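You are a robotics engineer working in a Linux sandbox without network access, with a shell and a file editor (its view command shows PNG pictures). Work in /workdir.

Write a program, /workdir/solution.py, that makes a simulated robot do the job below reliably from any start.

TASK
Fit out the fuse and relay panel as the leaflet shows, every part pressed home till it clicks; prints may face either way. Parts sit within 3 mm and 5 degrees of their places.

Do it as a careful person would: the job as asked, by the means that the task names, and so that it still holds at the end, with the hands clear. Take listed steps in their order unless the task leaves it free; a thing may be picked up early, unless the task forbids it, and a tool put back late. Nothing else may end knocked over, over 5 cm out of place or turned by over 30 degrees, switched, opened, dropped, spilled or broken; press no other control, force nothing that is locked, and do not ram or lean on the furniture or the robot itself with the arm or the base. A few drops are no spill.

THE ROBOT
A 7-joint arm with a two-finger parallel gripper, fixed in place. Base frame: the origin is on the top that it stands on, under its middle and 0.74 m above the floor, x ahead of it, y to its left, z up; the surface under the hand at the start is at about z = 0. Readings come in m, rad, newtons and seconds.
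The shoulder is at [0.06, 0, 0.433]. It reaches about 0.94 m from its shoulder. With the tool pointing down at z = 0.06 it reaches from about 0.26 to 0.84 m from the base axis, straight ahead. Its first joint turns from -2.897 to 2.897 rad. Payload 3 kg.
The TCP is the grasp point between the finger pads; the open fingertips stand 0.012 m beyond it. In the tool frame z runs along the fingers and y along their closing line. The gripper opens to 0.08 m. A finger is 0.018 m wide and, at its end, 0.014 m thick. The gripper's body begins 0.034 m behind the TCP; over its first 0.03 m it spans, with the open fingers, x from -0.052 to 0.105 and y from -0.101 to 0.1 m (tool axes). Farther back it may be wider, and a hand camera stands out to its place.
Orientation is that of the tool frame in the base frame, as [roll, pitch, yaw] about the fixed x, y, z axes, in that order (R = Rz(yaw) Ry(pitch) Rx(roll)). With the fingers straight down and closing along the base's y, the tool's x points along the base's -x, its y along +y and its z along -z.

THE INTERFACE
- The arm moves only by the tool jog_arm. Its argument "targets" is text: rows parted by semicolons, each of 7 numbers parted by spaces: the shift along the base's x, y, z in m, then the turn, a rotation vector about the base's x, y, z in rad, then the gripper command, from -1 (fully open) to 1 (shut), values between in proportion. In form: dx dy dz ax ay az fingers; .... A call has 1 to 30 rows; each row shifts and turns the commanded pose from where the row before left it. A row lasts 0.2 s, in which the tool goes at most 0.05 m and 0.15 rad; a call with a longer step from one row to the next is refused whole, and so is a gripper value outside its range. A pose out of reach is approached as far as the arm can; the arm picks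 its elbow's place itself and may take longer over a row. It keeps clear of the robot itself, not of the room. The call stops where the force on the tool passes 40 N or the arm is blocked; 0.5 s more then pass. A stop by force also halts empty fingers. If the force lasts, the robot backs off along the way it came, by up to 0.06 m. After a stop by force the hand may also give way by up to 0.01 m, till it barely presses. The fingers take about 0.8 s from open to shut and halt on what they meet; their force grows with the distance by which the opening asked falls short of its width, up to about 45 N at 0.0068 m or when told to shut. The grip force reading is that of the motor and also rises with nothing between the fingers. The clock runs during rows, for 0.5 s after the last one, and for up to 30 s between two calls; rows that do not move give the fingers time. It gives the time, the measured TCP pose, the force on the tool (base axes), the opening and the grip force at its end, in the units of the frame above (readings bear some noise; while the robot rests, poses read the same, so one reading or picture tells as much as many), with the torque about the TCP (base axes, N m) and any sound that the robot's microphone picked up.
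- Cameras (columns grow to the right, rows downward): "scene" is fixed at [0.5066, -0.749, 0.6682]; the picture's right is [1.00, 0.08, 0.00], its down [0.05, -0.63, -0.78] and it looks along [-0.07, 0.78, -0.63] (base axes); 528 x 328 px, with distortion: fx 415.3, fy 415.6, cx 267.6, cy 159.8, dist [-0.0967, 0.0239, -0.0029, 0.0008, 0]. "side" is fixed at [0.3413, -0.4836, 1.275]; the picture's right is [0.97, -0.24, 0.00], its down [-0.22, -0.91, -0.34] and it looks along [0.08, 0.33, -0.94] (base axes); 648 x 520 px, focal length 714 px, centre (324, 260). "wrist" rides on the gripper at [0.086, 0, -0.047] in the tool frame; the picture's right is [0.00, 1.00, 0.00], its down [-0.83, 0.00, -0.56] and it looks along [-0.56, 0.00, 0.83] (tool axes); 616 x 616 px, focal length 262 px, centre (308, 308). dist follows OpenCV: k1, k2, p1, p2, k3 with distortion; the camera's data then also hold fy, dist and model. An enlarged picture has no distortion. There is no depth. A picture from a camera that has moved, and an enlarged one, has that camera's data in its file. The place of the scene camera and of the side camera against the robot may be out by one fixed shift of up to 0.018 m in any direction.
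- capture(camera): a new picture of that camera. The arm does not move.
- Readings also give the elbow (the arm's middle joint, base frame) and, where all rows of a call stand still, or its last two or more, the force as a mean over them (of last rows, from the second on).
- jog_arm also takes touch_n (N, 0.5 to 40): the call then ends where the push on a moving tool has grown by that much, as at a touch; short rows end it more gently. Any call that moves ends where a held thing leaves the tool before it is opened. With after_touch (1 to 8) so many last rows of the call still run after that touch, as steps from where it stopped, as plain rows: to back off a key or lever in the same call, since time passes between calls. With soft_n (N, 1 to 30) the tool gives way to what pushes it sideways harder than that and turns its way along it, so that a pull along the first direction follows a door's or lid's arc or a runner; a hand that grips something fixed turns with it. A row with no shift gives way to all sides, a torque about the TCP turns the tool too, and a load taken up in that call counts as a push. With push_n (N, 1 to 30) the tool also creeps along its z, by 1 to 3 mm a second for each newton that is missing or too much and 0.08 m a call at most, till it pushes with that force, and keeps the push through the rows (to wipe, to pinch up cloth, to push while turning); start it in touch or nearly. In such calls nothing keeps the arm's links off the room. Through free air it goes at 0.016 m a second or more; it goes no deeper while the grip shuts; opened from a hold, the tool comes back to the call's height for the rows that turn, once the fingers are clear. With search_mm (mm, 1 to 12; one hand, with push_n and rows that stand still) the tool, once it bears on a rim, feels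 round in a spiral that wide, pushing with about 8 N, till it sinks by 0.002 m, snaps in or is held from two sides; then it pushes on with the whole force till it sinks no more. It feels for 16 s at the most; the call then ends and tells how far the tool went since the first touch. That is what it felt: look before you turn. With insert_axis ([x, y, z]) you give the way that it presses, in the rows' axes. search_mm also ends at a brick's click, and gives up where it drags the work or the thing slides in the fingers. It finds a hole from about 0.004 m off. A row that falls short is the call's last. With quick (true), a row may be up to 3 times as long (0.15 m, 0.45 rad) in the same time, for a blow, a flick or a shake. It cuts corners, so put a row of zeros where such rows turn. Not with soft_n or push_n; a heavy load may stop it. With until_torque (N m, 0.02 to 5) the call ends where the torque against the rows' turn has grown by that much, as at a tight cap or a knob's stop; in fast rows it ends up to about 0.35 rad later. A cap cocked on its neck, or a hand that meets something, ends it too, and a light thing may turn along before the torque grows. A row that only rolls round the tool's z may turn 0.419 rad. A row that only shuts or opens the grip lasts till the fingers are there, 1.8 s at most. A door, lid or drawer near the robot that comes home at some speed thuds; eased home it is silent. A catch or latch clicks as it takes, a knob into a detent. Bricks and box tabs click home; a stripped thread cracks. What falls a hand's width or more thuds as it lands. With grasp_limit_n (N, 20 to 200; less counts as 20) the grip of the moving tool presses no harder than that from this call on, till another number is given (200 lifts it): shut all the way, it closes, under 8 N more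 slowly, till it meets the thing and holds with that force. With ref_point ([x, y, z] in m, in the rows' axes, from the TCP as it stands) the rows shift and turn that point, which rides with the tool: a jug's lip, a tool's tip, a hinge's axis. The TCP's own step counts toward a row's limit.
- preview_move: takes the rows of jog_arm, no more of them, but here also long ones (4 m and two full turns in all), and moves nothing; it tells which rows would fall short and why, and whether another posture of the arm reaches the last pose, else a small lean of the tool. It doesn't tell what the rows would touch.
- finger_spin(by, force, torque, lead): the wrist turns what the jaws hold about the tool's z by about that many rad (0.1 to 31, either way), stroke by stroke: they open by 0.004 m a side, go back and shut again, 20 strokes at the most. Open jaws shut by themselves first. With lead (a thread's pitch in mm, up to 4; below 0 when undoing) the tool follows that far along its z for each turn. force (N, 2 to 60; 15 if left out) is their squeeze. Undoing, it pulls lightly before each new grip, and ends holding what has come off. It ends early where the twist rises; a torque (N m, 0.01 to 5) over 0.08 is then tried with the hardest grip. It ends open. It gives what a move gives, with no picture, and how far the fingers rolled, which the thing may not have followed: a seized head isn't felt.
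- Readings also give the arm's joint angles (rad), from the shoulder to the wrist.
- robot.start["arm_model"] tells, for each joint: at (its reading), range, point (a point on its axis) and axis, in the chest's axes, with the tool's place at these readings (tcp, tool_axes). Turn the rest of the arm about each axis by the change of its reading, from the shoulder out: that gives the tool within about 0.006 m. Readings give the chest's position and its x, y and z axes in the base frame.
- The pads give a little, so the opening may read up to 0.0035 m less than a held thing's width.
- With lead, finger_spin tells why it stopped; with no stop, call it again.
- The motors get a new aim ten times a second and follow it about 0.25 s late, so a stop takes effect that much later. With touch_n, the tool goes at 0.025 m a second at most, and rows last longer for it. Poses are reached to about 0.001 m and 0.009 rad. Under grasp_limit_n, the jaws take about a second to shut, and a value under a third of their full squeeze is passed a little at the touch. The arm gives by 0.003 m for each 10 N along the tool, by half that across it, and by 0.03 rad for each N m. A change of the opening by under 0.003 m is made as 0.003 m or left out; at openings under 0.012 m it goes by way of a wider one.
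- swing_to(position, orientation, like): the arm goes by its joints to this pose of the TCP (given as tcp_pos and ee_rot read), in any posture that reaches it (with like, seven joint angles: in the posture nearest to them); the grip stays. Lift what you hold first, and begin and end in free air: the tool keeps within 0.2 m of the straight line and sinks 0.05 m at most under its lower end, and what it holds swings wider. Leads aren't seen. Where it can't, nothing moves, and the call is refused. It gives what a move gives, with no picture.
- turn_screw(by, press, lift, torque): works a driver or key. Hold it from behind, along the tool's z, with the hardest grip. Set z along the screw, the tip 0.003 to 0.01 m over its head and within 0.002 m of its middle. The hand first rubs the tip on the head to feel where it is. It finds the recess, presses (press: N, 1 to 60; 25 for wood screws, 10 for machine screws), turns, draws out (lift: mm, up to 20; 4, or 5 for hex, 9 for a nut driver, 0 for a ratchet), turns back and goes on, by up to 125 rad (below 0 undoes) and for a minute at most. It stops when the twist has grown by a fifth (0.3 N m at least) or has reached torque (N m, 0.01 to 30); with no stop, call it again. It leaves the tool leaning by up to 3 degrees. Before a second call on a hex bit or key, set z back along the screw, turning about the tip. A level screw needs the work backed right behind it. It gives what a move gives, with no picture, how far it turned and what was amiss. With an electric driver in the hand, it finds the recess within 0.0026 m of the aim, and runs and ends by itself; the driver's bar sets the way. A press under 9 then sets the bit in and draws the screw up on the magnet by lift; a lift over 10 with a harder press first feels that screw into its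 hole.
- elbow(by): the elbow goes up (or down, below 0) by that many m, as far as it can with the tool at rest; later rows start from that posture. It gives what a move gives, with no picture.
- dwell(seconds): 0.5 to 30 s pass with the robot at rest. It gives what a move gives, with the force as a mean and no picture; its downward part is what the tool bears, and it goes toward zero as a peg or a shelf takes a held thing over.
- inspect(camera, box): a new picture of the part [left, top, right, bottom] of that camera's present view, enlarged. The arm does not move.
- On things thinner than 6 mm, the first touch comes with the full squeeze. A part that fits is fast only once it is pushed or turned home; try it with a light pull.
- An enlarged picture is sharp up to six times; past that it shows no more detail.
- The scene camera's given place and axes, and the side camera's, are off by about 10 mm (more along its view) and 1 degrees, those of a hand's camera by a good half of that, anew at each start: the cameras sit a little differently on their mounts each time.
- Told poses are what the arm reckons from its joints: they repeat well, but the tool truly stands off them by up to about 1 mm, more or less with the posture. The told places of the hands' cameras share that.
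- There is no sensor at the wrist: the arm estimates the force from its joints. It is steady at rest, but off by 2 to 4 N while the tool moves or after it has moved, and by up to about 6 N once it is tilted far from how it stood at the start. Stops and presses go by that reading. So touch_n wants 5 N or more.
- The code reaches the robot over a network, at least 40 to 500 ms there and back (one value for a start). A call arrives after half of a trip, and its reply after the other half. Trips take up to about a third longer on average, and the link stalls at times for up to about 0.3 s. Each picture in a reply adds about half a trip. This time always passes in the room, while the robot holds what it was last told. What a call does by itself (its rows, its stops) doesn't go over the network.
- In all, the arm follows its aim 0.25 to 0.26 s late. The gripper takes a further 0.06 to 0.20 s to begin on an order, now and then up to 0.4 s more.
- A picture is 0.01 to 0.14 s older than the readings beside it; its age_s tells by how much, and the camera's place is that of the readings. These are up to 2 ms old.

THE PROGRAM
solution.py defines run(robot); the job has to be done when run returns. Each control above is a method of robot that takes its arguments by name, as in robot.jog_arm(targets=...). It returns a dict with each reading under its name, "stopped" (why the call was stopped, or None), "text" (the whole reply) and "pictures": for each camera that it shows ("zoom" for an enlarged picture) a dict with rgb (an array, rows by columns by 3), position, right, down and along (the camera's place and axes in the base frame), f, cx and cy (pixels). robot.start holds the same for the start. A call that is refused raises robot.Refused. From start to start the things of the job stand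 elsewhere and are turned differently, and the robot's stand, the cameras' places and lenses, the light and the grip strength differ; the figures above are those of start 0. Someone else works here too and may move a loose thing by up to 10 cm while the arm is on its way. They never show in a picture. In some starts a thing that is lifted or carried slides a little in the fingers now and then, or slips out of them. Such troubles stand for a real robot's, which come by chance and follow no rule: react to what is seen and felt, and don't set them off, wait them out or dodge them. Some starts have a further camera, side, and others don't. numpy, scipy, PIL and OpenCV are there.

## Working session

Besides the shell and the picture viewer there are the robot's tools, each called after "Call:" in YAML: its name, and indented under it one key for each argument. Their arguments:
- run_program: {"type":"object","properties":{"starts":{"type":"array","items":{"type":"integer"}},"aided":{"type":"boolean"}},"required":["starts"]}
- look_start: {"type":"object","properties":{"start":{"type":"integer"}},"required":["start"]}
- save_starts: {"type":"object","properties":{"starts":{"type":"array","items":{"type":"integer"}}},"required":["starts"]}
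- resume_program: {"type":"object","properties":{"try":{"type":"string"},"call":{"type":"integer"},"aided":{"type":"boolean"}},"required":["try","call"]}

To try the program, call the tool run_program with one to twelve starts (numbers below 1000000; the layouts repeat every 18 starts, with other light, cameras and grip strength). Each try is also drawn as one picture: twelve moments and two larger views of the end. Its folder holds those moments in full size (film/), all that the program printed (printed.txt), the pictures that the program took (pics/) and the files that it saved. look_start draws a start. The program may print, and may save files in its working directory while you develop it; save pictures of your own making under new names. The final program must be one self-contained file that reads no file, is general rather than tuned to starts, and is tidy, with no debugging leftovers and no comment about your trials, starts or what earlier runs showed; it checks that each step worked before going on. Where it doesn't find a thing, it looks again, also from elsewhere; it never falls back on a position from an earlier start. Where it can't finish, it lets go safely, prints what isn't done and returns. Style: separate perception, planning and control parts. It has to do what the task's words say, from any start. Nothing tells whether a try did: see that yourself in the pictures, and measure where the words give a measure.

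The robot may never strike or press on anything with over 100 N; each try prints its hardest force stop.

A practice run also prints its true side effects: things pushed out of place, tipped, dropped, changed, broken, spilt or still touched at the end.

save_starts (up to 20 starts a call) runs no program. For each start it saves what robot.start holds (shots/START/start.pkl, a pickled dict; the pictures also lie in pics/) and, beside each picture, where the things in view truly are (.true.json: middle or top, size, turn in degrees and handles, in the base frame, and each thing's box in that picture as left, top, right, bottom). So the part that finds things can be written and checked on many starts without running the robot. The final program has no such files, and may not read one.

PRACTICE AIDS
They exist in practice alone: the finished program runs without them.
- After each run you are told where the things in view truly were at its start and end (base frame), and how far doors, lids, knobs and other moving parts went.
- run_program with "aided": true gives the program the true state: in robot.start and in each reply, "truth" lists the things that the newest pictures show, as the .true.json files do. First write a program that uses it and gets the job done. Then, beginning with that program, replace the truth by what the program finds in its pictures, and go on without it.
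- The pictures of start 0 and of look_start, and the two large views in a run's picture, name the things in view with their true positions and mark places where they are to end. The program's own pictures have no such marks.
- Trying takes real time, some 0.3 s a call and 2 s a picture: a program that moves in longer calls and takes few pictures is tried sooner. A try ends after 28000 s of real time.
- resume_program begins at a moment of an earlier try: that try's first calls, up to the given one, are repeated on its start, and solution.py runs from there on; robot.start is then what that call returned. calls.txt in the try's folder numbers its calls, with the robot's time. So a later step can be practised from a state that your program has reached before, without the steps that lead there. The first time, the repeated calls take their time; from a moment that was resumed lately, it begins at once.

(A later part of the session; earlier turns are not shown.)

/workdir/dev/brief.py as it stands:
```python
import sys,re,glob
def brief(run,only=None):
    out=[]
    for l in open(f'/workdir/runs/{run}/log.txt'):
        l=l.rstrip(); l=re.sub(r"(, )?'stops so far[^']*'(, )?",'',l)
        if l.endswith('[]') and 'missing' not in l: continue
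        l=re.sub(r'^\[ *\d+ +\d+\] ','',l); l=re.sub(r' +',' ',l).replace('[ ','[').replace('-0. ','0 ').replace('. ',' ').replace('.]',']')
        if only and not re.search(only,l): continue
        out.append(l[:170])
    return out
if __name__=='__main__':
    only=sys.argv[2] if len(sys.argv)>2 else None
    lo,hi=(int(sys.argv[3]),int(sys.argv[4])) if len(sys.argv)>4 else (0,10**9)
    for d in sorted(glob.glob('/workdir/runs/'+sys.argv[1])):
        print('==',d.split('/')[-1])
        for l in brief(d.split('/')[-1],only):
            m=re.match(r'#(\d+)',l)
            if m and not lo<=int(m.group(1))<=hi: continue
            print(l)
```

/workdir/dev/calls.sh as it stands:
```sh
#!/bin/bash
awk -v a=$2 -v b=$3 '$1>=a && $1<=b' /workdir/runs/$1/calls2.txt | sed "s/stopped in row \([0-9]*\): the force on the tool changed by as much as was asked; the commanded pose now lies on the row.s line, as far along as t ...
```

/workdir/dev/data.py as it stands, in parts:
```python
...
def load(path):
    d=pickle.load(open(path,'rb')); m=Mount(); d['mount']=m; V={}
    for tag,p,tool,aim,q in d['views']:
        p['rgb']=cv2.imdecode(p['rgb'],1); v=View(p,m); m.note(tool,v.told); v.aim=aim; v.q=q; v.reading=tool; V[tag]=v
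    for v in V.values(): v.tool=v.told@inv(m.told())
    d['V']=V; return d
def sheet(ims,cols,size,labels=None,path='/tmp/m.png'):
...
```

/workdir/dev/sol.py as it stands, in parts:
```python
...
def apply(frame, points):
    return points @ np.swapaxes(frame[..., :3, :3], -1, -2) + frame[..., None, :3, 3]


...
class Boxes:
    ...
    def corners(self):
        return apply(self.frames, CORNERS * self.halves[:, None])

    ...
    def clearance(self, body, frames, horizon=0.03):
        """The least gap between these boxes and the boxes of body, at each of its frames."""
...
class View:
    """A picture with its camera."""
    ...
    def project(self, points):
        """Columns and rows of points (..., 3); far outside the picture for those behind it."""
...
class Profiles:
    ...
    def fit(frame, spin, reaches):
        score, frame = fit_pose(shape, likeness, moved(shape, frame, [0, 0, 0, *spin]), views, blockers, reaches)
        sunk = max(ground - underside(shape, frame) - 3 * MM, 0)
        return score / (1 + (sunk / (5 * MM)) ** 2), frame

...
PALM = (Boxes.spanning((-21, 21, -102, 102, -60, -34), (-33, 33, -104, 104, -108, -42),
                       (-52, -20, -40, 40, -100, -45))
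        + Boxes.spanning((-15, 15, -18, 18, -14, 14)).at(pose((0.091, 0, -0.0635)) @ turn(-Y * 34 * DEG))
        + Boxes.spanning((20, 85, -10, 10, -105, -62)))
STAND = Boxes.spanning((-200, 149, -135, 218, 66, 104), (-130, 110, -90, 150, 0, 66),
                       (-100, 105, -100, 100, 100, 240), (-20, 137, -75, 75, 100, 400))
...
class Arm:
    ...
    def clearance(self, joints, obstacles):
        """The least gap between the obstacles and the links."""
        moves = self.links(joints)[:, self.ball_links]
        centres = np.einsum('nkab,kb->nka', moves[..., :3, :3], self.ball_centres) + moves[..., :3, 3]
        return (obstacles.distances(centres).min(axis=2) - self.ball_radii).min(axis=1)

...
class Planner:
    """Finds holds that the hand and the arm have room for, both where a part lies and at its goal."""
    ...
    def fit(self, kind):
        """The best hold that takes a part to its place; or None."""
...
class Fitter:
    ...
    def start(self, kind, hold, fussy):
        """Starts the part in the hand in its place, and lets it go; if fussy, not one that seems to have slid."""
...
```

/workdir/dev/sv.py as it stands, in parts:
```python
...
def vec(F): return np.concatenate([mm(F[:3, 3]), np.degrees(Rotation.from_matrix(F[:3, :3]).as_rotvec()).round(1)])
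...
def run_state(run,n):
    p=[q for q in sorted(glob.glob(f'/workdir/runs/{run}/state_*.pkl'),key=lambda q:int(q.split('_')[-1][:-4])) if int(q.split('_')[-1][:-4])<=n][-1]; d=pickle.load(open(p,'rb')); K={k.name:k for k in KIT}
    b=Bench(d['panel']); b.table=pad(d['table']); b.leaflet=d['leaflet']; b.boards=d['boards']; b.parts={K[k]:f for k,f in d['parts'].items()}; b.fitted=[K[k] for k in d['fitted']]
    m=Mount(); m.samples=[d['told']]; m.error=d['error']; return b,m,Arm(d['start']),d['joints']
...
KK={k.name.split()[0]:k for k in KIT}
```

Call:
run_program:
  starts: [54,59,62,63,64,65]
  aided: true

```text
start 54: the program ran to its end; ended at 1122 s after 653 calls; force stops 7, the hardest at 40 N; side effects: none; picture: runs/027_start54/film.png
truly, at the start (base frame, m): five amp fuse middle [0.329, 0.08, 0.01], turned -148.0 degrees; ten amp fuse middle [0.342, -0.192, 0.002], turned -68.0 degrees; twenty amp fuse middle [0.421, -0.141, 0.002], turned -166.0 degrees; fifteen amp fuse middle [0.556, -0.157, 0.01], turned 66.0 degrees; seven and a half amp fuse middle [0.325, -0.041, 0.002], turned 162.0 degrees; thirty amp fuse middle [0.346, 0.025, 0.01], turned 56.0 degrees; starter relay middle [0.469, -0.155, 0.01], turned 57.0 degrees; lamp relay middle [0.694, -0.126, 0.01], turned -146.0 degrees; flasher unit middle [0.574, 0.013, 0.013], turned 63.0 degrees; ignition unit middle [0.719, -0.157, 0.015], turned 36.0 degrees; diode block middle [0.779, -0.089, 0.007], turned -49.0 degrees; test port bung middle [0.554, -0.268, 0.009], turned 1.0 degrees; fuse cover middle [0.406, 0.129, 0.018], turned 121.0 degrees; leaflet middle [0.654, 0.191, 0.133], turned -52.0 degrees; fuse parts board middle [0.354, 0.116, 0.009],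 turned -56.0 degrees; relay parts board middle [0.671, -0.238, 0.01], turned -42.0 degrees
truly, at the end (base frame, m): five amp fuse middle [0.449, -0.014, 0.04], turned 135.0 degrees; ten amp fuse middle [0.462, -0.027, 0.039], turned 135.0 degrees; twenty amp fuse middle [0.476, -0.041, 0.039], turned 135.0 degrees; fifteen amp fuse middle [0.489, -0.054, 0.04], turned -45.0 degrees; seven and a half amp fuse middle [0.503, -0.067, 0.039], turned -45.0 degrees; thirty amp fuse middle [0.516, -0.081, 0.04], turned -45.0 degrees; starter relay middle [0.485, 0.021, 0.044], turned -45.0 degrees; lamp relay middle [0.512, -0.006, 0.044], turned -45.0 degrees; flasher unit middle [0.54, -0.034, 0.047], turned -45.0 degrees; ignition unit middle [0.578, -0.071, 0.051], turned 135.0 degrees; diode block middle [0.539, -0.1, 0.043], turned 134.0 degrees; test port bung middle [0.558, -0.12, 0.036], turned -85.0 degrees; fuse cover middle [0.482, -0.048, 0.044], turned 135.0 degrees; relay parts board middle [0.671, -0.238, 0.01], turned -42.0 degrees; leaflet middle [0.654, 0.191, 0.133], turned -52.0 degrees; fuse parts board middle [0.354, 0.116, 0.009], turned -56.0 degrees
Every part is pressed home.

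start 59: the program ran to its end; ended at 1333 s after 753 calls; force stops 2, the hardest at 40 N; side effects: none; picture: runs/027_start59/film.png
truly, at the start (base frame, m): five amp fuse middle [0.417, 0.107, 0.002], turned -93.0 degrees; ten amp fuse middle [0.353, 0.153, 0.002], turned 63.0 degrees; twenty amp fuse middle [0.286, 0.344, 0.002], turned -125.0 degrees; fifteen amp fuse middle [0.211, 0.356, 0.002], turned -163.0 degrees; seven and a half amp fuse middle [0.341, 0.207, 0.01], turned -125.0 degrees; thirty amp fuse middle [0.152, 0.121, 0.002], turned 180.0 degrees; starter relay middle [0.586, 0.24, 0.012], turned 63.0 degrees; lamp relay middle [0.552, 0.365, 0.01], turned -145.0 degrees; flasher unit middle [0.604, 0.133, 0.013], turned 2.0 degrees; ignition unit middle [0.439, 0.149, 0.011], turned -172.0 degrees; diode block middle [0.776, 0.423, 0.007], turned 153.0 degrees; test port bung middle [0.672, 0.356, 0.009], turned -112.0 degrees; fuse cover middle [0.351, 0.022, 0.01], turned 23.0 degrees; leaflet middle [0.323, 0.516, 0.133], turned -5.0 degrees; fuse parts board middle [0.21, 0.25, 0.009], turned 0.0 degrees; relay parts board middle [0.69, 0.25, 0.01], turned 0.0 degrees
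truly, at the end (base frame, m): five amp fuse middle [0.377, 0.256, 0.04], turned 180.0 degrees; ten amp fuse middle [0.396, 0.257, 0.04], turned 180.0 degrees; twenty amp fuse middle [0.415, 0.257, 0.04], turned 180.0 degrees; fifteen amp fuse middle [0.434, 0.257, 0.04], turned 0.0 degrees; seven and a half amp fuse middle [0.453, 0.258, 0.039], turned 0.0 degrees; thirty amp fuse middle [0.472, 0.258, 0.039], turned 0.0 degrees; starter relay middle [0.378, 0.308, 0.044], turned -180.0 degrees; lamp relay middle [0.416, 0.308, 0.044], turned 180.0 degrees; flasher unit middle [0.456, 0.308, 0.047], turned 0.0 degrees; ignition unit middle [0.509, 0.308, 0.051], turned -180.0 degrees; diode block middle [0.502, 0.26, 0.043], turned -180.0 degrees; test port bung middle [0.529, 0.26, 0.036], turned -40.0 degrees; fuse cover middle [0.425, 0.257, 0.044], turned 0.0 degrees; relay parts board middle [0.69, 0.25, 0.01], turned 0.0 degrees; leaflet middle [0.323, 0.516, 0.133], turned -5.0 degrees; fuse parts board middle [0.21, 0.25, 0.009], turned 0.0 degrees
Every part is pressed home.

start 62: the program ran to its end; ended at 1293 s after 788 calls; force stops 2, the hardest at 40 N; side effects: none; picture: runs/027_start62/film.png
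truly, at the start (base frame, m): five amp fuse middle [0.248, -0.046, 0.002], turned 94.0 degrees; ten amp fuse middle [0.158, -0.337, 0.002], turned -160.0 degrees; twenty amp fuse middle [0.067, -0.267, 0.002], turned -65.0 degrees; fifteen amp fuse middle [0.129, -0.416, 0.002], turned -116.0 degrees; seven and a half amp fuse middle [0.37, -0.279, 0.002], turned -19.0 degrees; thirty amp fuse middle [0.116, -0.319, 0.002], turned 104.0 degrees; starter relay middle [0.371, -0.718, 0.01], turned -127.0 degrees; lamp relay middle [0.177, -0.541, 0.015], turned -172.0 degrees; flasher unit middle [0.258, -0.687, 0.017], turned -22.0 degrees; ignition unit middle [0.244, -0.794, 0.011], turned 80.0 degrees; diode block middle [0.168, -0.738, 0.007], turned 117.0 degrees; test port bung middle [0.169, -0.489, 0.009], turned 118.0 degrees; fuse cover middle [0.421, -0.137, 0.01], turned 118.0 degrees; fuse parts board middle [0.25, -0.16, 0.009], turned -90.0 degrees; leaflet middle [0.54, -0.449, 0.133], turned -90.0 degrees; relay parts board middle [0.145, -0.637, 0.01], turned -55.0 degrees
truly, at the end (base frame, m): five amp fuse middle [0.257, -0.327, 0.04], turned 90.0 degrees; ten amp fuse middle [0.257, -0.346, 0.04], turned 90.0 degrees; twenty amp fuse middle [0.257, -0.365, 0.04], turned 90.0 degrees; fifteen amp fuse middle [0.257, -0.384, 0.04], turned -90.0 degrees; seven and a half amp fuse middle [0.258, -0.403, 0.04], turned -90.0 degrees; thirty amp fuse middle [0.258, -0.422, 0.039], turned -90.0 degrees; starter relay middle [0.308, -0.328, 0.044], turned 90.0 degrees; lamp relay middle [0.308, -0.366, 0.044], turned 90.0 degrees; flasher unit middle [0.308, -0.406, 0.047], turned -90.0 degrees; ignition unit middle [0.308, -0.459, 0.051],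 turned 90.0 degrees; diode block middle [0.26, -0.452, 0.043], turned 92.0 degrees; test port bung middle [0.26, -0.479, 0.036], turned -130.0 degrees; fuse cover middle [0.257, -0.374, 0.044], turned 90.0 degrees; relay parts board middle [0.145, -0.637, 0.01], turned -55.0 degrees; leaflet middle [0.54, -0.449, 0.133], turned -90.0 degrees; fuse parts board middle [0.25, -0.16, 0.009], turned -90.0 degrees
Every part is pressed home.

start 63: the program ran to its end; ended at 1316 s after 801 calls; force stops 4, the hardest at 40 N; side effects: none; picture: runs/027_start63/film.png
truly, at the start (base frame, m): five amp fuse middle [0.422, -0.004, 0.002], turned -57.0 degrees; ten amp fuse middle [0.315, -0.155, 0.002], turned 98.0 degrees; twenty amp fuse middle [0.42, -0.246, 0.002], turned -71.0 degrees; fifteen amp fuse middle [0.293, -0.076, 0.002], turned 143.0 degrees; seven and a half amp fuse middle [0.463, 0.031, 0.002], turned 38.0 degrees; thirty amp fuse middle [0.533, -0.036, 0.01], turned 21.0 degrees; starter relay middle [0.732, -0.307, 0.018], turned 69.0 degrees; lamp relay middle [0.518, -0.234, 0.01], turned -147.0 degrees; flasher unit middle [0.762, -0.262, 0.017], turned 119.0 degrees; ignition unit middle [0.45, -0.189, 0.015], turned 176.0 degrees; diode block middle [0.598, -0.1, 0.01], turned 128.0 degrees; test port bung middle [0.636, -0.449, 0.009], turned -64.0 degrees; fuse cover middle [0.296, 0.201, 0.016], turned 107.0 degrees; fuse parts board middle [0.324, 0.073, 0.009], turned -45.0 degrees; leaflet middle [0.636, 0.103, 0.133], turned -54.0 degrees
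truly, at the end (base frame, m): five amp fuse middle [0.448, -0.085, 0.04], turned 135.0 degrees; ten amp fuse middle [0.462, -0.098, 0.04], turned 135.0 degrees; twenty amp fuse middle [0.476, -0.111, 0.04], turned 135.0 degrees; fifteen amp fuse middle [0.489, -0.125, 0.039], turned -45.0 degrees; seven and a half amp fuse middle [0.503, -0.138, 0.039], turned -45.0 degrees; thirty amp fuse middle [0.516, -0.151, 0.039], turned 135.0 degrees; starter relay middle [0.485, -0.05, 0.044], turned 135.0 degrees; lamp relay middle [0.512, -0.077, 0.044], turned 135.0 degrees; flasher unit middle [0.54, -0.105, 0.047], turned -45.0 degrees; ignition unit middle [0.578, -0.142, 0.051], turned 135.0 degrees; diode block middle [0.539, -0.171, 0.043], turned 136.0 degrees; test port bung middle [0.558, -0.19, 0.036], turned 141.0 degrees; fuse cover middle [0.482, -0.118, 0.044], turned -45.0 degrees; relay parts board middle [0.706, -0.34, 0.01], turned -34.0 degrees; leaflet middle [0.636, 0.103, 0.133], turned -54.0 degrees; fuse parts board middle [0.324, 0.073, 0.009], turned -45.0 degrees
Every part is pressed home.

start 64: the program ran to its end; ended at 1268 s after 797 calls; force stops 1, the hardest at 40 N; side effects: none; picture: runs/027_start64/film.png
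truly, at the start (base frame, m): five amp fuse middle [0.536, 0.254, 0.002], turned -152.0 degrees; ten amp fuse middle [0.393, 0.333, 0.01], turned -79.0 degrees; twenty amp fuse middle [0.246, 0.301, 0.01], turned -157.0 degrees; fifteen amp fuse middle [0.304, 0.372, 0.002], turned -147.0 degrees; seven and a half amp fuse middle [0.294, 0.316, 0.01], turned -37.0 degrees; thirty amp fuse middle [0.47, 0.4, 0.006], turned 88.0 degrees; starter relay middle [0.684, 0.285, 0.01], turned 38.0 degrees; lamp relay middle [0.82, 0.181, 0.018], turned -142.0 degrees; flasher unit middle [0.882, 0.161, 0.021], turned -36.0 degrees; ignition unit middle [0.464, 0.209, 0.011], turned 75.0 degrees; diode block middle [0.74, 0.384, 0.007], turned -111.0 degrees; test port bung middle [0.564, 0.444, 0.009], turned 75.0 degrees; fuse cover middle [0.59, 0.164, 0.01], turned -127.0 degrees; fuse parts board middle [0.318, 0.272, 0.009], turned 0.0 degrees; relay parts board middle [0.795, 0.211, 0.01], turned 5.0 degrees
truly, at the end (base frame, m): five amp fuse middle [0.477, 0.307, 0.04], turned 180.0 degrees; ten amp fuse middle [0.496, 0.308, 0.039], turned 180.0 degrees; twenty amp fuse middle [0.515, 0.308, 0.04], turned 180.0 degrees; fifteen amp fuse middle [0.534, 0.308, 0.039], turned 180.0 degrees; seven and a half amp fuse middle [0.553, 0.307, 0.04], turned 0.0 degrees; thirty amp fuse middle [0.572, 0.307, 0.04], turned 0.0 degrees; starter relay middle [0.479, 0.358, 0.044], turned 0.0 degrees; lamp relay middle [0.517, 0.358, 0.044], turned -180.0 degrees; flasher unit middle [0.556, 0.358, 0.047], turned 0.0 degrees; ignition unit middle [0.609, 0.358, 0.051], turned -180.0 degrees; diode block middle [0.602, 0.31, 0.043], turned -180.0 degrees; test port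 bung middle [0.629, 0.31, 0.037], turned -18.0 degrees; fuse cover middle [0.525, 0.307, 0.044], turned -180.0 degrees; relay parts board middle [0.795, 0.211, 0.01], turned 5.0 degrees; leaflet middle [0.55, 0.603, 0.133], turned 6.0 degrees; fuse parts board middle [0.319, 0.273, 0.009], turned 0.0 degrees
Every part is pressed home.

start 65: the program ran to its end; ended at 1403 s after 720 calls; force stops 0; side effects: none; picture: runs/027_start65/film.png
truly, at the start (base frame, m): five amp fuse middle [0.593, 0.395, 0.002], turned -62.0 degrees; ten amp fuse middle [0.286, 0.174, 0.002], turned -103.0 degrees; twenty amp fuse middle [0.408, 0.386, 0.002], turned -16.0 degrees; fifteen amp fuse middle [0.158, 0.323, 0.01], turned -63.0 degrees; seven and a half amp fuse middle [0.583, 0.13, 0.002], turned 127.0 degrees; thirty amp fuse middle [0.547, 0.4, 0.002], turned -88.0 degrees; starter relay middle [0.607, 0.361, 0.012], turned 28.0 degrees; lamp relay middle [0.522, 0.136, 0.01], turned -37.0 degrees; flasher unit middle [0.818, 0.274, 0.013], turned 119.0 degrees; ignition unit middle [0.666, 0.119, 0.011], turned -124.0 degrees; diode block middle [0.668, 0.005, 0.007], turned -29.0 degrees; test port bung middle [0.683, 0.348, 0.009], turned 14.0 degrees; fuse cover middle [0.224, 0.403, 0.015], turned 153.0 degrees; fuse parts board middle [0.232, 0.309, 0.009], turned -8.0 degrees; relay parts board middle [0.712, 0.238, 0.01], turned 0.0 degrees; leaflet middle [0.527, 0.552, 0.133], turned 5.0 degrees
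truly, at the end (base frame, m): five amp fuse middle [0.427, 0.257, 0.04], turned 180.0 degrees; ten amp fuse middle [0.446, 0.256, 0.04], turned 180.0 degrees; twenty amp fuse middle [0.465, 0.257, 0.04], turned 180.0 degrees; fifteen amp fuse middle [0.484, 0.258, 0.039], turned 0.0 degrees; seven and a half amp fuse middle [0.503, 0.258, 0.039], turned 0.0 degrees; thirty amp fuse middle [0.522, 0.257, 0.04], turned 0.0 degrees; starter relay middle [0.429, 0.308, 0.044], turned 180.0 degrees; lamp relay middle [0.467, 0.308, 0.044], turned 180.0 degrees; flasher unit middle [0.506, 0.308, 0.047], turned -1.0 degrees; ignition unit middle [0.559, 0.308, 0.051], turned -180.0 degrees; diode block middle [0.552, 0.26, 0.043], turned -179.0 degrees; test port bung middle [0.579, 0.26, 0.037], turned -19.0 degrees; fuse cover middle [0.475, 0.257, 0.044], turned -179.0 degrees; relay parts board middle [0.712, 0.238, 0.01], turned 0.0 degrees; leaflet middle [0.527, 0.552, 0.133], turned 5.0 degrees; fuse parts board middle [0.232, 0.309, 0.009], turned -8.0 degrees
Every part is pressed home.
```

```bash
cd /workdir/dev; python3 brief.py '027_*' 'TROUBLE|CRASH|REFUSED|stock|^end|thud|left the tool|out of reach|slide |passed its limit' | cut -c1-120
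```

```text
== 027_start54
#57 stock 2 missing [] off []
#71 jog_arm ['stopped in row 17: the force on the tool passed its limit at 40 N (the readings are from after the stop); 
#138 jog_arm ['stopped in row 16: the force on the tool passed its limit at 40 N (the readings are from after the stop);
#225 jog_arm ['stopped in row 13: the force on the tool passed its limit at 40 N (the readings are from after the stop);
#280 jog_arm ['stopped in row 1: the force on the tool passed its limit at 40 N (the readings are from after the stop); 
#462 jog_arm ['stopped in row 16: the force on the tool passed its limit at 40 N (the readings are from after the stop);
#567 jog_arm ['stopped in row 17: the force on the tool passed its limit at 40 N (the readings are from after the stop);
#586 jog_arm ['stopped in row 3: the force on the tool passed its limit at 40 N (the readings are from after the stop); 
end 653 462456
== 027_start59
#57 stock 2 missing [] off []
#203 jog_arm ['stopped in row 17: the force on the tool passed its limit at 40 N (the readings are from after the stop);
#451 start TROUBLE the starter relay slid in the fingers
#587 jog_arm ['stopped in row 20: the force on the tool passed its limit at 40 N (the readings are from after the stop);
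end 753 472528
== 027_start62
#63 stock 2 missing [] off []
#296 jog_arm ['stopped in row 17: the force on the tool passed its limit at 40 N (the readings are from after the stop);
#302 jog_arm ['stopped in row 1: the force on the tool passed its limit at 40 N (the readings are from after the stop); 
#488 take TROUBLE the fingers did not close on the lamp relay
#507 take TROUBLE the fingers did not close on the lamp relay
#515 slide lamp relay lean 0 [40 -20 0]
end 788 463184
== 027_start63
#61 stock 2 missing [] off []
#80 jog_arm ['stopped in row 1: the force on the tool passed its limit at 40 N (the readings are from after the stop); t
#105 jog_arm ['stopped in row 16: the force on the tool passed its limit at 40 N (the readings are from after the stop);
#136 jog_arm ['stopped in row 1: the force on the tool passed its limit at 40 N (the readings are from after the stop); 
#263 jog_arm ['stopped in row 17: the force on the tool passed its limit at 40 N (the readings are from after the stop);
#630 sight TROUBLE the diode block is not where it was
#679 stock 2 missing [] off []
#768 press TROUBLE the test port bung did not go home
end 801 462664
== 027_start64
#67 stock 2 missing [] off []
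#222 swing_to ['heard: thud', 'stopped: the held thing left the tool; the commanded pose is now the measured one']
#222 travel TROUBLE a swing was stopped
#273 stock 2 missing [] off []
#451 jog_arm ['stopped in row 5: the held thing left the tool; the commanded pose is now the measured one']
#488 jog_arm ['stopped in row 7: the held thing left the tool; the commanded pose is now the measured one']
#489 take TROUBLE the starter relay slipped
#634 jog_arm ['stopped in row 3: the force on the tool passed its limit at 40 N (the readings are from after the stop); 
end 797 473636
== 027_start65
#63 stock 2 missing [] off []
#162 start TROUBLE the 10 A fuse slid in the fingers
#457 sight TROUBLE the starter relay is not where it was
end 720 464028
```

Call:
run_program:
  starts: [66,67,68,69,70,71]
  aided: true

```text
start 66: the program ran to its end; ended at 1338 s after 805 calls; force stops 3, the hardest at 40 N; side effects: none; picture: runs/028_start66/film.png
truly, at the start (base frame, m): five amp fuse middle [0.198, -0.29, 0.002], turned 30.0 degrees; ten amp fuse middle [0.47, -0.134, 0.002], turned 54.0 degrees; twenty amp fuse middle [0.416, -0.357, 0.002], turned 177.0 degrees; fifteen amp fuse middle [0.2, -0.202, 0.002], turned -78.0 degrees; seven and a half amp fuse middle [0.41, -0.097, 0.002], turned -78.0 degrees; thirty amp fuse middle [0.439, -0.268, 0.002], turned -117.0 degrees; starter relay middle [0.363, -0.685, 0.018], turned 81.0 degrees; lamp relay middle [0.27, -0.541, 0.01], turned 66.0 degrees; flasher unit middle [0.17, -0.386, 0.013], turned -59.0 degrees; ignition unit middle [0.225, -0.417, 0.011], turned 77.0 degrees; diode block middle [0.44, -0.654, 0.007], turned 27.0 degrees; test port bung middle [0.165, -0.706,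 0.009], turned 41.0 degrees; fuse cover middle [0.31, -0.04, 0.015], turned -134.0 degrees; fuse parts board middle [0.3, -0.16, 0.009], turned -90.0 degrees; leaflet middle [0.601, -0.412, 0.133], turned -95.0 degrees; freeze spray can middle [0.66, 0.1, 0.103], turned -82.0 degrees
truly, at the end (base frame, m): five amp fuse middle [0.308, -0.327, 0.04], turned 90.0 degrees; ten amp fuse middle [0.308, -0.346, 0.039], turned 90.0 degrees; twenty amp fuse middle [0.307, -0.365, 0.04], turned -90.0 degrees; fifteen amp fuse middle [0.308, -0.384, 0.039], turned -90.0 degrees; seven and a half amp fuse middle [0.308, -0.403, 0.039], turned -90.0 degrees; thirty amp fuse middle [0.307, -0.422, 0.04], turned -90.0 degrees; starter relay middle [0.358, -0.328, 0.044], turned -89.0 degrees; lamp relay middle [0.358, -0.366, 0.044], turned -90.0 degrees; flasher unit middle [0.358, -0.406, 0.047], turned -90.0 degrees; ignition unit middle [0.358, -0.459, 0.051], turned 89.0 degrees; diode block middle [0.31, -0.452, 0.043], turned 92.0 degrees; test port bung middle [0.31, -0.479, 0.036], turned -108.0 degrees; fuse cover middle [0.307, -0.374, 0.044], turned 90.0 degrees; relay parts board middle [0.309, -0.657, 0.01], turned -105.0 degrees; leaflet middle [0.601, -0.412, 0.133], turned -95.0 degrees; fuse parts board middle [0.3, -0.16, 0.009], turned -90.0 degrees
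Every part is pressed home.

start 67: the program ran to its end; ended at 1545 s after 982 calls; force stops 0; side effects: none; picture: runs/028_start67/film.png
truly, at the start (base frame, m): five amp fuse middle [0.279, 0.217, 0.002], turned 81.0 degrees; ten amp fuse middle [0.313, 0.164, 0.002], turned -161.0 degrees; twenty amp fuse middle [0.393, 0.149, 0.002], turned -112.0 degrees; fifteen amp fuse middle [0.334, 0.215, 0.002], turned -32.0 degrees; seven and a half amp fuse middle [0.112, 0.523, 0.002], turned 96.0 degrees; thirty amp fuse middle [0.425, 0.225, 0.002], turned -40.0 degrees; starter relay middle [0.758, 0.376, 0.014], turned -159.0 degrees; lamp relay middle [0.731, 0.181, 0.01], turned -139.0 degrees; flasher unit middle [0.639, 0.159, 0.013], turned 14.0 degrees; ignition unit middle [0.576, 0.445, 0.015], turned 51.0 degrees; diode block middle [0.527, 0.323, 0.007], turned 42.0 degrees; test port bung middle [0.456, 0.156, 0.009], turned 9.0 degrees; fuse cover middle [0.341, 0.456, 0.01], turned 29.0 degrees; leaflet middle [0.399, 0.614, 0.133], turned 1.0 degrees; relay parts board middle [0.661, 0.364, 0.01], turned 12.0 degrees; fuse parts board middle [0.16, 0.3, 0.009], turned 0.0 degrees
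truly, at the end (base frame, m): five amp fuse middle [0.327, 0.308, 0.039], turned 180.0 degrees; ten amp fuse middle [0.346, 0.308, 0.039], turned 180.0 degrees; twenty amp fuse middle [0.365, 0.308, 0.039], turned -180.0 degrees; fifteen amp fuse middle [0.384, 0.307, 0.04], turned 0.0 degrees; seven and a half amp fuse middle [0.403, 0.307, 0.04], turned 0.0 degrees; thirty amp fuse middle [0.422, 0.307, 0.04], turned 0.0 degrees; starter relay middle [0.328, 0.358, 0.044], turned 0.0 degrees; lamp relay middle [0.367, 0.358, 0.044], turned -1.0 degrees; flasher unit middle [0.406, 0.358, 0.047], turned 1.0 degrees; ignition unit middle [0.459, 0.358, 0.051], turned 180.0 degrees; diode block middle [0.452, 0.31, 0.043], turned -180.0 degrees; test port bung middle [0.479, 0.31, 0.036], turned -41.0 degrees; fuse cover middle [0.375, 0.307, 0.044], turned 180.0 degrees; relay parts board middle [0.661, 0.364, 0.01], turned 12.0 degrees; leaflet middle [0.399, 0.614, 0.133], turned 1.0 degrees; fuse parts board middle [0.16, 0.3, 0.009], turned 0.0 degrees
Every part is pressed home.

start 68: the program ran to its end; ended at 4434 s after 2249 calls; force stops 7, the hardest at 43 N; side effects: none; picture: runs/028_start68/film.png
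truly, at the start (base frame, m): five amp fuse middle [0.285, -0.185, 0.01], turned 16.0 degrees; ten amp fuse middle [0.221, -0.071, 0.01], turned -123.0 degrees; twenty amp fuse middle [0.397, -0.53, 0.002], turned 13.0 degrees; fifteen amp fuse middle [0.189, -0.398, 0.002], turned -89.0 degrees; seven and a half amp fuse middle [0.163, -0.432, 0.002], turned -175.0 degrees; thirty amp fuse middle [0.256, -0.262, 0.002], turned -83.0 degrees; starter relay middle [0.309, -0.632, 0.018], turned 167.0 degrees; lamp relay middle [0.327, -0.275, 0.014], turned -53.0 degrees; flasher unit middle [0.388, -0.591, 0.013], turned 149.0 degrees; ignition unit middle [0.132, -0.707, 0.011], turned -150.0 degrees; diode block middle [0.442, -0.645, 0.007], turned 112.0 degrees; test port bung middle [0.241, -0.699, 0.017], turned 4.0 degrees; fuse cover middle [0.131, -0.311, 0.01], turned 169.0 degrees; relay parts board middle [0.25, -0.64, 0.01], turned -90.0 degrees
truly, at the end (base frame, m): five amp fuse middle [0.257, -0.327, 0.04], turned 90.0 degrees; ten amp fuse middle [0.257, -0.346, 0.04], turned 90.0 degrees; twenty amp fuse middle [0.258, -0.365, 0.04], turned 90.0 degrees; fifteen amp fuse middle [0.258, -0.384, 0.04], turned 90.0 degrees; seven and a half amp fuse middle [0.258, -0.403, 0.04], turned -90.0 degrees; thirty amp fuse middle [0.258, -0.422, 0.04], turned 90.0 degrees; starter relay middle [0.308, -0.327, 0.044], turned 90.0 degrees; lamp relay middle [0.17, -0.45, 0.01], turned -89.0 degrees; flasher unit middle [0.125, -0.502, 0.013], turned 149.0 degrees; ignition unit middle [0.308, -0.459, 0.051], turned 90.0 degrees; diode block middle [0.26, -0.452, 0.043], turned 91.0 degrees; test port bung middle [0.26, -0.479, 0.037], turned -136.0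 degrees; fuse cover middle [0.075, -0.439, 0.01], turned 177.0 degrees; relay parts board middle [0.253, -0.629, 0.01], turned -88.0 degrees; leaflet middle [0.553, -0.374, 0.133], turned -86.0 degrees; fuse parts board middle [0.214, -0.138, 0.009], turned -66.0 degrees
The fuse cover is left out: the fingers did not meet the fuse cover.
The lamp relay is left out: the fingers met something beside the lamp relay.
The flasher unit is left out: the fingers met something beside the flasher unit.
Not fitted: fuse cover, lamp relay, flasher unit.

start 69: the program ran to its end; ended at 1282 s after 787 calls; force stops 1, the hardest at 40 N; side effects: none; picture: runs/028_start69/film.png
truly, at the start (base frame, m): five amp fuse middle [0.632, 0.588, 0.01], turned -161.0 degrees; ten amp fuse middle [0.789, 0.365, 0.002], turned -70.0 degrees; twenty amp fuse middle [0.322, 0.332, 0.002], turned -103.0 degrees; fifteen amp fuse middle [0.7, 0.394, 0.002], turned 169.0 degrees; seven and a half amp fuse middle [0.373, 0.407, 0.002], turned 2.0 degrees; thirty amp fuse middle [0.634, 0.455, 0.002], turned -170.0 degrees; starter relay middle [0.439, 0.166, 0.015], turned -16.0 degrees; lamp relay middle [0.407, 0.128, 0.01], turned 18.0 degrees; flasher unit middle [0.306, 0.124, 0.018], turned -47.0 degrees; ignition unit middle [0.225, 0.28, 0.016], turned -45.0 degrees; diode block middle [0.375, 0.32, 0.007], turned -159.0 degrees; test port bung middle [0.591, 0.271, 0.008], turned 49.0 degrees; fuse cover middle [0.58, 0.516, 0.018], turned -156.0 degrees; relay parts board middle [0.24, 0.176, 0.01], turned -137.0 degrees; leaflet middle [0.624, 0.032, 0.133], turned -133.0 degrees
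truly, at the end (base frame, m): five amp fuse middle [0.516, 0.365, 0.04], turned 45.0 degrees; ten amp fuse middle [0.503, 0.351, 0.04], turned 45.0 degrees; twenty amp fuse middle [0.49, 0.338, 0.04], turned 45.0 degrees; fifteen amp fuse middle [0.476, 0.325, 0.04], turned -135.0 degrees; seven and a half amp fuse middle [0.463, 0.311, 0.04], turned -135.0 degrees; thirty amp fuse middle [0.449, 0.298, 0.04], turned -135.0 degrees; starter relay middle [0.552, 0.328, 0.044], turned -135.0 degrees; lamp relay middle [0.525, 0.302, 0.044], turned -135.0 degrees; flasher unit middle [0.496, 0.273, 0.047], turned 45.0 degrees; ignition unit middle [0.459, 0.235, 0.051], turned -136.0 degrees; diode block middle [0.43, 0.274, 0.043], turned -137.0 degrees; test port bung middle [0.411, 0.255, 0.037], turned -155.0 degrees; fuse cover middle [0.483, 0.331, 0.044], turned -135.0 degrees; relay parts board middle [0.24, 0.176, 0.01], turned -137.0 degrees; leaflet middle [0.624, 0.032, 0.133], turned -133.0 degrees; fuse parts board middle [0.561, 0.557, 0.009], turned -156.0 degrees
Every part is pressed home.

start 70: the program ran to its end; ended at 1833 s after 978 calls; force stops 4, the hardest at 43 N; side effects: none; picture: runs/028_start70/film.png
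truly, at the start (base frame, m): five amp fuse middle [0.437, 0.051, 0.002], turned -26.0 degrees; ten amp fuse middle [0.309, 0.111, 0.002], turned -158.0 degrees; twenty amp fuse middle [0.574, 0.033, 0.002], turned -20.0 degrees; fifteen amp fuse middle [0.286, 0.21, 0.01], turned -2.0 degrees; seven and a half amp fuse middle [0.203, 0.155, 0.002], turned 110.0 degrees; thirty amp fuse middle [0.264, 0.295, 0.01], turned -132.0 degrees; starter relay middle [0.781, 0.273, 0.01], turned -107.0 degrees; lamp relay middle [0.872, 0.199, 0.01], turned 87.0 degrees; flasher unit middle [0.864, 0.247, 0.013], turned 6.0 degrees; ignition unit middle [0.647, 0.278, 0.011], turned 139.0 degrees; diode block middle [0.645, -0.007, 0.007], turned -86.0 degrees; test port bung middle [0.493, 0.019, 0.009], turned 14.0 degrees; fuse cover middle [0.218, 0.391, 0.015], turned 69.0 degrees; leaflet middle [0.634, 0.445, 0.133], turned 0.0 degrees; fuse parts board middle [0.252, 0.266, 0.009], turned -6.0 degrees
truly, at the end (base frame, m): five amp fuse middle [0.427, 0.157, 0.04], turned 180.0 degrees; ten amp fuse middle [0.446, 0.157, 0.04], turned 180.0 degrees; twenty amp fuse middle [0.465, 0.158, 0.039], turned -180.0 degrees; fifteen amp fuse middle [0.484, 0.157, 0.04], turned 0.0 degrees; seven and a half amp fuse middle [0.503, 0.157, 0.04], turned 0.0 degrees; thirty amp fuse middle [0.522, 0.158, 0.04], turned 0.0 degrees; starter relay middle [0.428, 0.208, 0.044], turned -179.0 degrees; lamp relay middle [0.467, 0.208, 0.044], turned -180.0 degrees; flasher unit middle [0.506, 0.208, 0.047], turned -1.0 degrees; ignition unit middle [0.559, 0.208, 0.051], turned -180.0 degrees; diode block middle [0.552, 0.16, 0.043], turned 179.0 degrees; test port bung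 middle [0.579, 0.16, 0.037], turned -45.0 degrees; fuse cover middle [0.475, 0.157, 0.044], turned 0.0 degrees; relay parts board middle [0.74, 0.15, 0.01], turned 0.0 degrees; leaflet middle [0.634, 0.445, 0.133], turned 0.0 degrees; fuse parts board middle [0.252, 0.266, 0.009], turned -6.0 degrees
Every part is pressed home.

start 71: the program ran to its end; ended at 3329 s after 2294 calls; force stops 4, the hardest at 40 N; side effects: none; picture: runs/028_start71/film.png
truly, at the start (base frame, m): five amp fuse middle [0.083, 0.374, 0.002], turned -76.0 degrees; ten amp fuse middle [0.296, 0.171, 0.002], turned -166.0 degrees; twenty amp fuse middle [0.407, 0.401, 0.002], turned 114.0 degrees; fifteen amp fuse middle [0.249, 0.193, 0.002], turned -149.0 degrees; seven and a half amp fuse middle [0.298, 0.198, 0.002], turned 81.0 degrees; thirty amp fuse middle [-0.019, 0.257, 0.002], turned -8.0 degrees; starter relay middle [0.441, 0.203, 0.012], turned -32.0 degrees; lamp relay middle [0.728, 0.264, 0.01], turned -38.0 degrees; flasher unit middle [0.374, 0.175, 0.013], turned -59.0 degrees; ignition unit middle [0.57, 0.117, 0.011], turned -36.0 degrees; diode block middle [0.365, 0.012, 0.007], turned -83.0 degrees; test port bung middle [0.658, 0.142, 0.009], turned -31.0 degrees; fuse cover middle [0.206, 0.375, 0.014], turned 74.0 degrees; leaflet middle [0.368, 0.56, 0.133], turned -1.0 degrees; fuse parts board middle [0.11, 0.25, 0.009], turned 0.0 degrees; relay parts board middle [0.59, 0.25, 0.01], turned 0.0 degrees
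truly, at the end (base frame, m): five amp fuse middle [0.553, 0.044, 0.002], turned 62.0 degrees; ten amp fuse middle [0.605, 0.003, 0.002], turned -156.0 degrees; twenty amp fuse middle [0.413, 0.2, 0.002], turned -146.0 degrees; fifteen amp fuse middle [0.334, 0.257, 0.04], turned 0.0 degrees; seven and a half amp fuse middle [0.353, 0.258, 0.04], turned -180.0 degrees; thirty amp fuse middle [0.372, 0.258, 0.04], turned 0.0 degrees; starter relay middle [0.277, 0.308, 0.044], turned 0.0 degrees; lamp relay middle [0.316, 0.308, 0.044], turned -1.0 degrees; flasher unit middle [0.356, 0.308, 0.047], turned -1.0 degrees; ignition unit middle [0.409, 0.308, 0.051], turned -180.0 degrees; diode block middle [0.402, 0.26, 0.043], turned 179.0 degrees; test port bung middle [0.429, 0.26, 0.037], turned -13.0 degrees; fuse cover middle [0.206, 0.375, 0.014], turned 74.0 degrees; relay parts board middle [0.593, 0.248, 0.01], turned -2.0 degrees; leaflet middle [0.368, 0.56, 0.133], turned -1.0 degrees; fuse parts board middle [0.11, 0.25, 0.009], turned 0.0 degrees
The 20 A fuse is left out: the arm did not get through.
The 10 A fuse is left out: the arm did not get through.
The 5 A fuse is left out: there is no room to take the 5 A fuse.
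Not fitted: 20 A fuse, 10 A fuse, 5 A fuse, fuse cover.
```

```bash
cd /workdir/dev; python3 brief.py '028_start71' '.' 0 420 | cut -c1-150
```

```text
== 028_start71
#57 stock 2 missing [] off []
#57 surveyed [-2.8 -2.6 9 0.1 0.3 0.7]
#65 examine 20 A fuse True 0.70 [59 117.4 2.3] [0 1 0.04] err [-0.6 -0.5 0 ] tilt 88/87
#65 take 20 A fuse move cost 1.7 lean 0->0 closing [-1 0 -0] [0 10.5 5.4]
#70 sight 0.81 [-0.1 0.4 0 ] -0.1
#71 jog_arm ['stopped in row 17: the force on the tool passed its limit at 40 N (the readings are from after the stop); the ']
#71 down 0.4 [-0.2 -0.9 0.8 0 0 -0.2]
#73 took 18.2 of 19.1
#78 set down [150 -200 2.3]
#86 examine 20 A fuse True 0.73 [149.8 -200.1 2.3] [0 1 0.04] err [-0.3 0.3 0 ] tilt 88/87
#86 take 20 A fuse FIT cost 3.0 lean 50->38 closing [1 0 0] [0 12.8 13 ]
#91 sight 0.87 [0 0 0] 0.2
#92 down 0.6 [-0.9 -0.6 0.7 -0.2 0.1 0 ]
#94 took 18.2 of 19.1
#98 REFUSED swing_to it found no way there; nothing moved
#99 jog_arm ["out of reach, approached as far as the arm can: row 13 (row 13: the arm would meet the robot's body; short by "]
#99 travel TROUBLE the arm did not get through
#108 set down
#118 examine 20 A fuse True 0.70 [149.5 -199.3 2.3] [0 1 0.04] err [-0.6 0.1 0 ] tilt 88/87
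#118 take 20 A fuse FIT cost 4.3 lean 52->36 closing [1 0 0] [0 12.7 13 ]
#123 sight 0.87 [0.1 0.1 0 ] 0.1
#124 down 0.7 [-0.7 -0.6 0.9 -0.1 -0.2 -0.1]
#126 took 18.2 of 19.1
#129 REFUSED swing_to it found no way there; nothing moved
#130 jog_arm ["out of reach, approached as far as the arm can: row 14 (row 14: the arm would meet the robot's body; short by "]
#130 travel TROUBLE the arm did not get through
#139 set down
#149 examine 20 A fuse True 0.75 [149.2 -197.4 2.3] [0 1 0.04] err [-0.9 0 0 ] tilt 88/87
#149 take 20 A fuse FIT cost 5.5 lean 47->41 closing [1 0 0] [0 13 13.1]
#153 sight 0.83 [0.3 -0.4 0 ] -0.1
#154 down 0.6 [-0.7 -0.5 0.9 0 0.1 0.1]
#156 took 18.2 of 19.1
#160 REFUSED swing_to it found no way there; nothing moved
#161 jog_arm ["out of reach, approached as far as the arm can: row 12 (row 12: the arm would meet the robot's body; short by "]
#161 travel TROUBLE the arm did not get through
#170 set down
#180 examine 20 A fuse True 0.72 [149.4 -197.5 2.3] [0 1 0.04] err [-0.8 -0.1 0 ] tilt 88/87
#180 take 20 A fuse move cost 1.8 lean 0->0 closing [-1 0 -0] [0 10.5 5.4]
#185 sight 0.82 [-0.2 0 0 ] -0.2
#186 down 0.5 [-0.8 -0.3 0.8 0.1 0.2 -0.1]
#188 took 18.2 of 19.1
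#193 set down [150 -200 2.3]
#201 examine 20 A fuse True 0.62 [149.1 -200 2.3] [0 1 0.04] err [-1.1 0.5 0 ] tilt 88/87
#201 take 20 A fuse FIT cost 3.0 lean 50->38 closing [1 0 0] [0 12.8 13 ]
#205 sight 0.91 [0.4 0 0 ] -0.1
#206 down 0.6 [-1 -0.5 0.6 0.1 -0.1 -0.1]
#208 took 18.2 of 19.1
#212 REFUSED swing_to it found no way there; nothing moved
#213 jog_arm ["out of reach, approached as far as the arm can: row 13 (row 13: the arm would meet the robot's body; short by "]
#213 travel TROUBLE the arm did not get through
#222 set down
#232 examine 20 A fuse True 0.71 [149.1 -198.9 2.3] [0 1 0.04] err [-1.2 0.6 0 ] tilt 88/87
#232 take 20 A fuse FIT cost 4.3 lean 52->36 closing [1 0 0] [0 12.7 13 ]
#236 sight 0.88 [0.3 -0.3 0 ] 0.1
#237 down 0.6 [-0.5 0.2 1.3 0.1 0 0.1]
#239 took 18.2 of 19.1
#242 REFUSED swing_to it found no way there; nothing moved
#243 jog_arm ["out of reach, approached as far as the arm can: row 14 (row 14: the arm would meet the robot's body; short by "]
#243 travel TROUBLE the arm did not get through
#252 set down
#290 stock 2 missing [] off ['20 A fuse']
#298 examine 20 A fuse False 0.20 [38.4 56.2 40.5] [0.08 -0.24 -0.97] err [-113.9 250.5 41.5] tilt 165/87
#304 examine 20 A fuse False 0.16 [-6 59.1 5.7] [-0.03 0.21 -0.98] err [-157.9 254.7 6.7] tilt 168/87
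#312 examine 20 A fuse False 0.20 [50.6 48 41.2] [0.03 -0.42 -0.91] err [-101.5 241.7 41.9] tilt 155/87
#340 REFUSED swing_to it found no way there; nothing moved
#341 jog_arm ["out of reach, approached as far as the arm can: row 9 (row 9: the arm would meet the robot's body; short by 0."]
#341 travel TROUBLE the arm did not get through
#342 REFUSED swing_to it found no way there; nothing moved
#343 jog_arm ["out of reach, approached as far as the arm can: row 1 (row 1: the arm would meet the robot's body; short by 0."]
#343 travel TROUBLE the arm did not get through
#351 REFUSED swing_to it found no way there; nothing moved
#352 jog_arm ["out of reach, approached as far as the arm can: row 7 (row 7: the arm would meet the robot's body; short by 0."]
#352 travel TROUBLE the arm did not get through
#353 REFUSED swing_to it found no way there; nothing moved
#354 jog_arm ["out of reach, approached as far as the arm can: row 1 (row 1: the arm would meet the robot's body; short by 0."]
#354 travel TROUBLE the arm did not get through
#355 REFUSED swing_to it found no way there; nothing moved
#356 jog_arm ["out of reach, approached as far as the arm can: row 1 (row 1: the arm would meet the robot's body; short by 0."]
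#356 travel TROUBLE the arm did not get through
#381 stock 2 missing [] off ['20 A fuse']
#388 examine 20 A fuse True 0.31 [52.1 49.7 15.9] [0.07 0.12 -0.99] err [-100.2 245.3 16.9] tilt 172/87
#388 make_ready TROUBLE there is no room to take the 20 A fuse
#395 examine 20 A fuse False 0.26 [52.1 49.7 15.9] [0.07 0.12 -0.99] err [-100.2 245.3 16.9] tilt 172/87
end 2294 633008
```

```bash
cd /workdir/dev; bash calls.sh 028_start71 94 100 330; cat > t_self.py <<'E'
from sv import *
b,m,arm,j=run_state('028_start71',86)
k=KK['20']; p=Planner(arm,b,j); h=p.fit(k)
print(vec(h.leave.hover),vec(h.leave.tool),h.leave.joints, arm.low, arm.high)
print(h.leave.hover[:3,:3])
links=arm.links(h.leave.joints[None])[0]
for n in range(7): print(n, apply(links[n],arm.points[n][None])[0])
print(arm.clearance(h.leave.joints[None],STAND), STAND.clearance(PALM,h.leave.hover[None],0.2))
E
OMP_NUM_THREADS=1 python3 t_self.py; grep -h "meet the robot" ../runs/02[678]*/calls2.txt | wc -l
```

```text
94 128.2 {'0 0 0.005000 0 0 0 1.000000 x7'} [0.4974, 0.0744, 0.1253] [-3.134, -0.871, 1.19] F [-0.1, 1.3, 2.7] w 0.0182 38.6 []
95 130.1 swing_to {} [0.3855, 0.1124, 0.0737] [3.128, -0.548, 1.512] F [-0.4, -0.1, -0.2] w 0.0182 38.3 []
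96 131.9 swing_to {} [0.3113, 0.0931, 0.0729] [3.1, -0.225, 1.851] F [0.6, 0.1, -0.4] w 0.0182 37.9 []
97 133.9 swing_to {} [0.3154, 0.1353, 0.0854] [3.1, 0.21, 2.484] F [-0.9, -0.6, 0.5] w 0.0182 37.5 []
99 137.8 {'0.001085 0.006092 0.003312 -0.020725 -0.025675 0.046633 1.000000 x14'} [0.3074, 0.2406, 0.1517] [3.131, 0.611, 3.068] F [-1.4, -1.6, 0.8] w 0.0182 38.5 ["out of reach, approached as far as the arm can: row 13 (row 13: the arm would meet the robot's body; short by 0.007 m and 0.035 rad)"]
100 138.6 {'0 0 0 0 0 0 1.000000 x1'} [0.3074, 0.2405, 0.1518] [3.131, 0.611, 3.068] F [-1.3, -1.6, 0.7] w 0.0182 38.6 []
[301.4 256.8 163.   -0.2 142.4   0.1] [301.4 256.8  53.   -0.2 142.4   0.1] [ 2.454  0.896 -0.908  2.626  2.308  0.023 -0.577] [-2.862 -1.728 -2.862  0.105 -2.862 -0.576 -3.648] [2.862 1.728 2.862 3.037 2.862 3.124 2.077]
[[-0.792 -0.003  0.61 ]
 [-0.002  1.     0.002]
 [-0.61   0.    -0.792]]
0 [ 0.06  -0.     0.433]
1 [ 0.06  -0.     0.433]
2 [-0.13   0.157  0.631]
3 [-0.114  0.227  0.591]
4 [0.117 0.304 0.282]
5 [0.117 0.304 0.282]
6 [0.24  0.257 0.242]
[0.122] [0.049]
43
```

```bash
cd /workdir/dev; ls ../shots | tr '\n' ' '; ls ../shots/1 ../shots/1/pics ../runs/028_start71/film; cat > t_mast.py <<'E'
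from sv import *
ims=[]
for i in (0,1,2,4,8,17):
    p=f'/workdir/shots/{i}/start.pkl'
    st=pickle.load(open(p,'rb'))
    for cam in ('scene','side'):
        if cam not in st['pictures']: continue
        v=View(st['pictures'][cam]); im=v.rgb.copy()
        for c in STAND.corners().reshape(-1,3):
            u,w=v.project(c); cv2.circle(im,(int(u),int(w)),2,(255,0,0),-1)
        ims.append(im)
sheet(ims[:12],4,450)
E
python3 t_mast.py
```

```text
0 1 10 11 12 13 14 15 16 17 2 3 4 5 6 7 8 9 ../runs/028_start71/film:
00_0s.png
01_99s.png
02_159s.png
03_315s.png
04_486s.png
05_889s.png
06_1103s.png
07_1508s.png
08_1867s.png
09_2549s.png
10_2979s.png
11_3329s.png

../shots/1:
pics
start.pkl

../shots/1/pics:
000_scene.json
000_scene.png
000_scene.true.json
000_side.json
000_side.png
000_side.true.json
000_wrist.json
000_wrist.png
000_wrist.true.json
```

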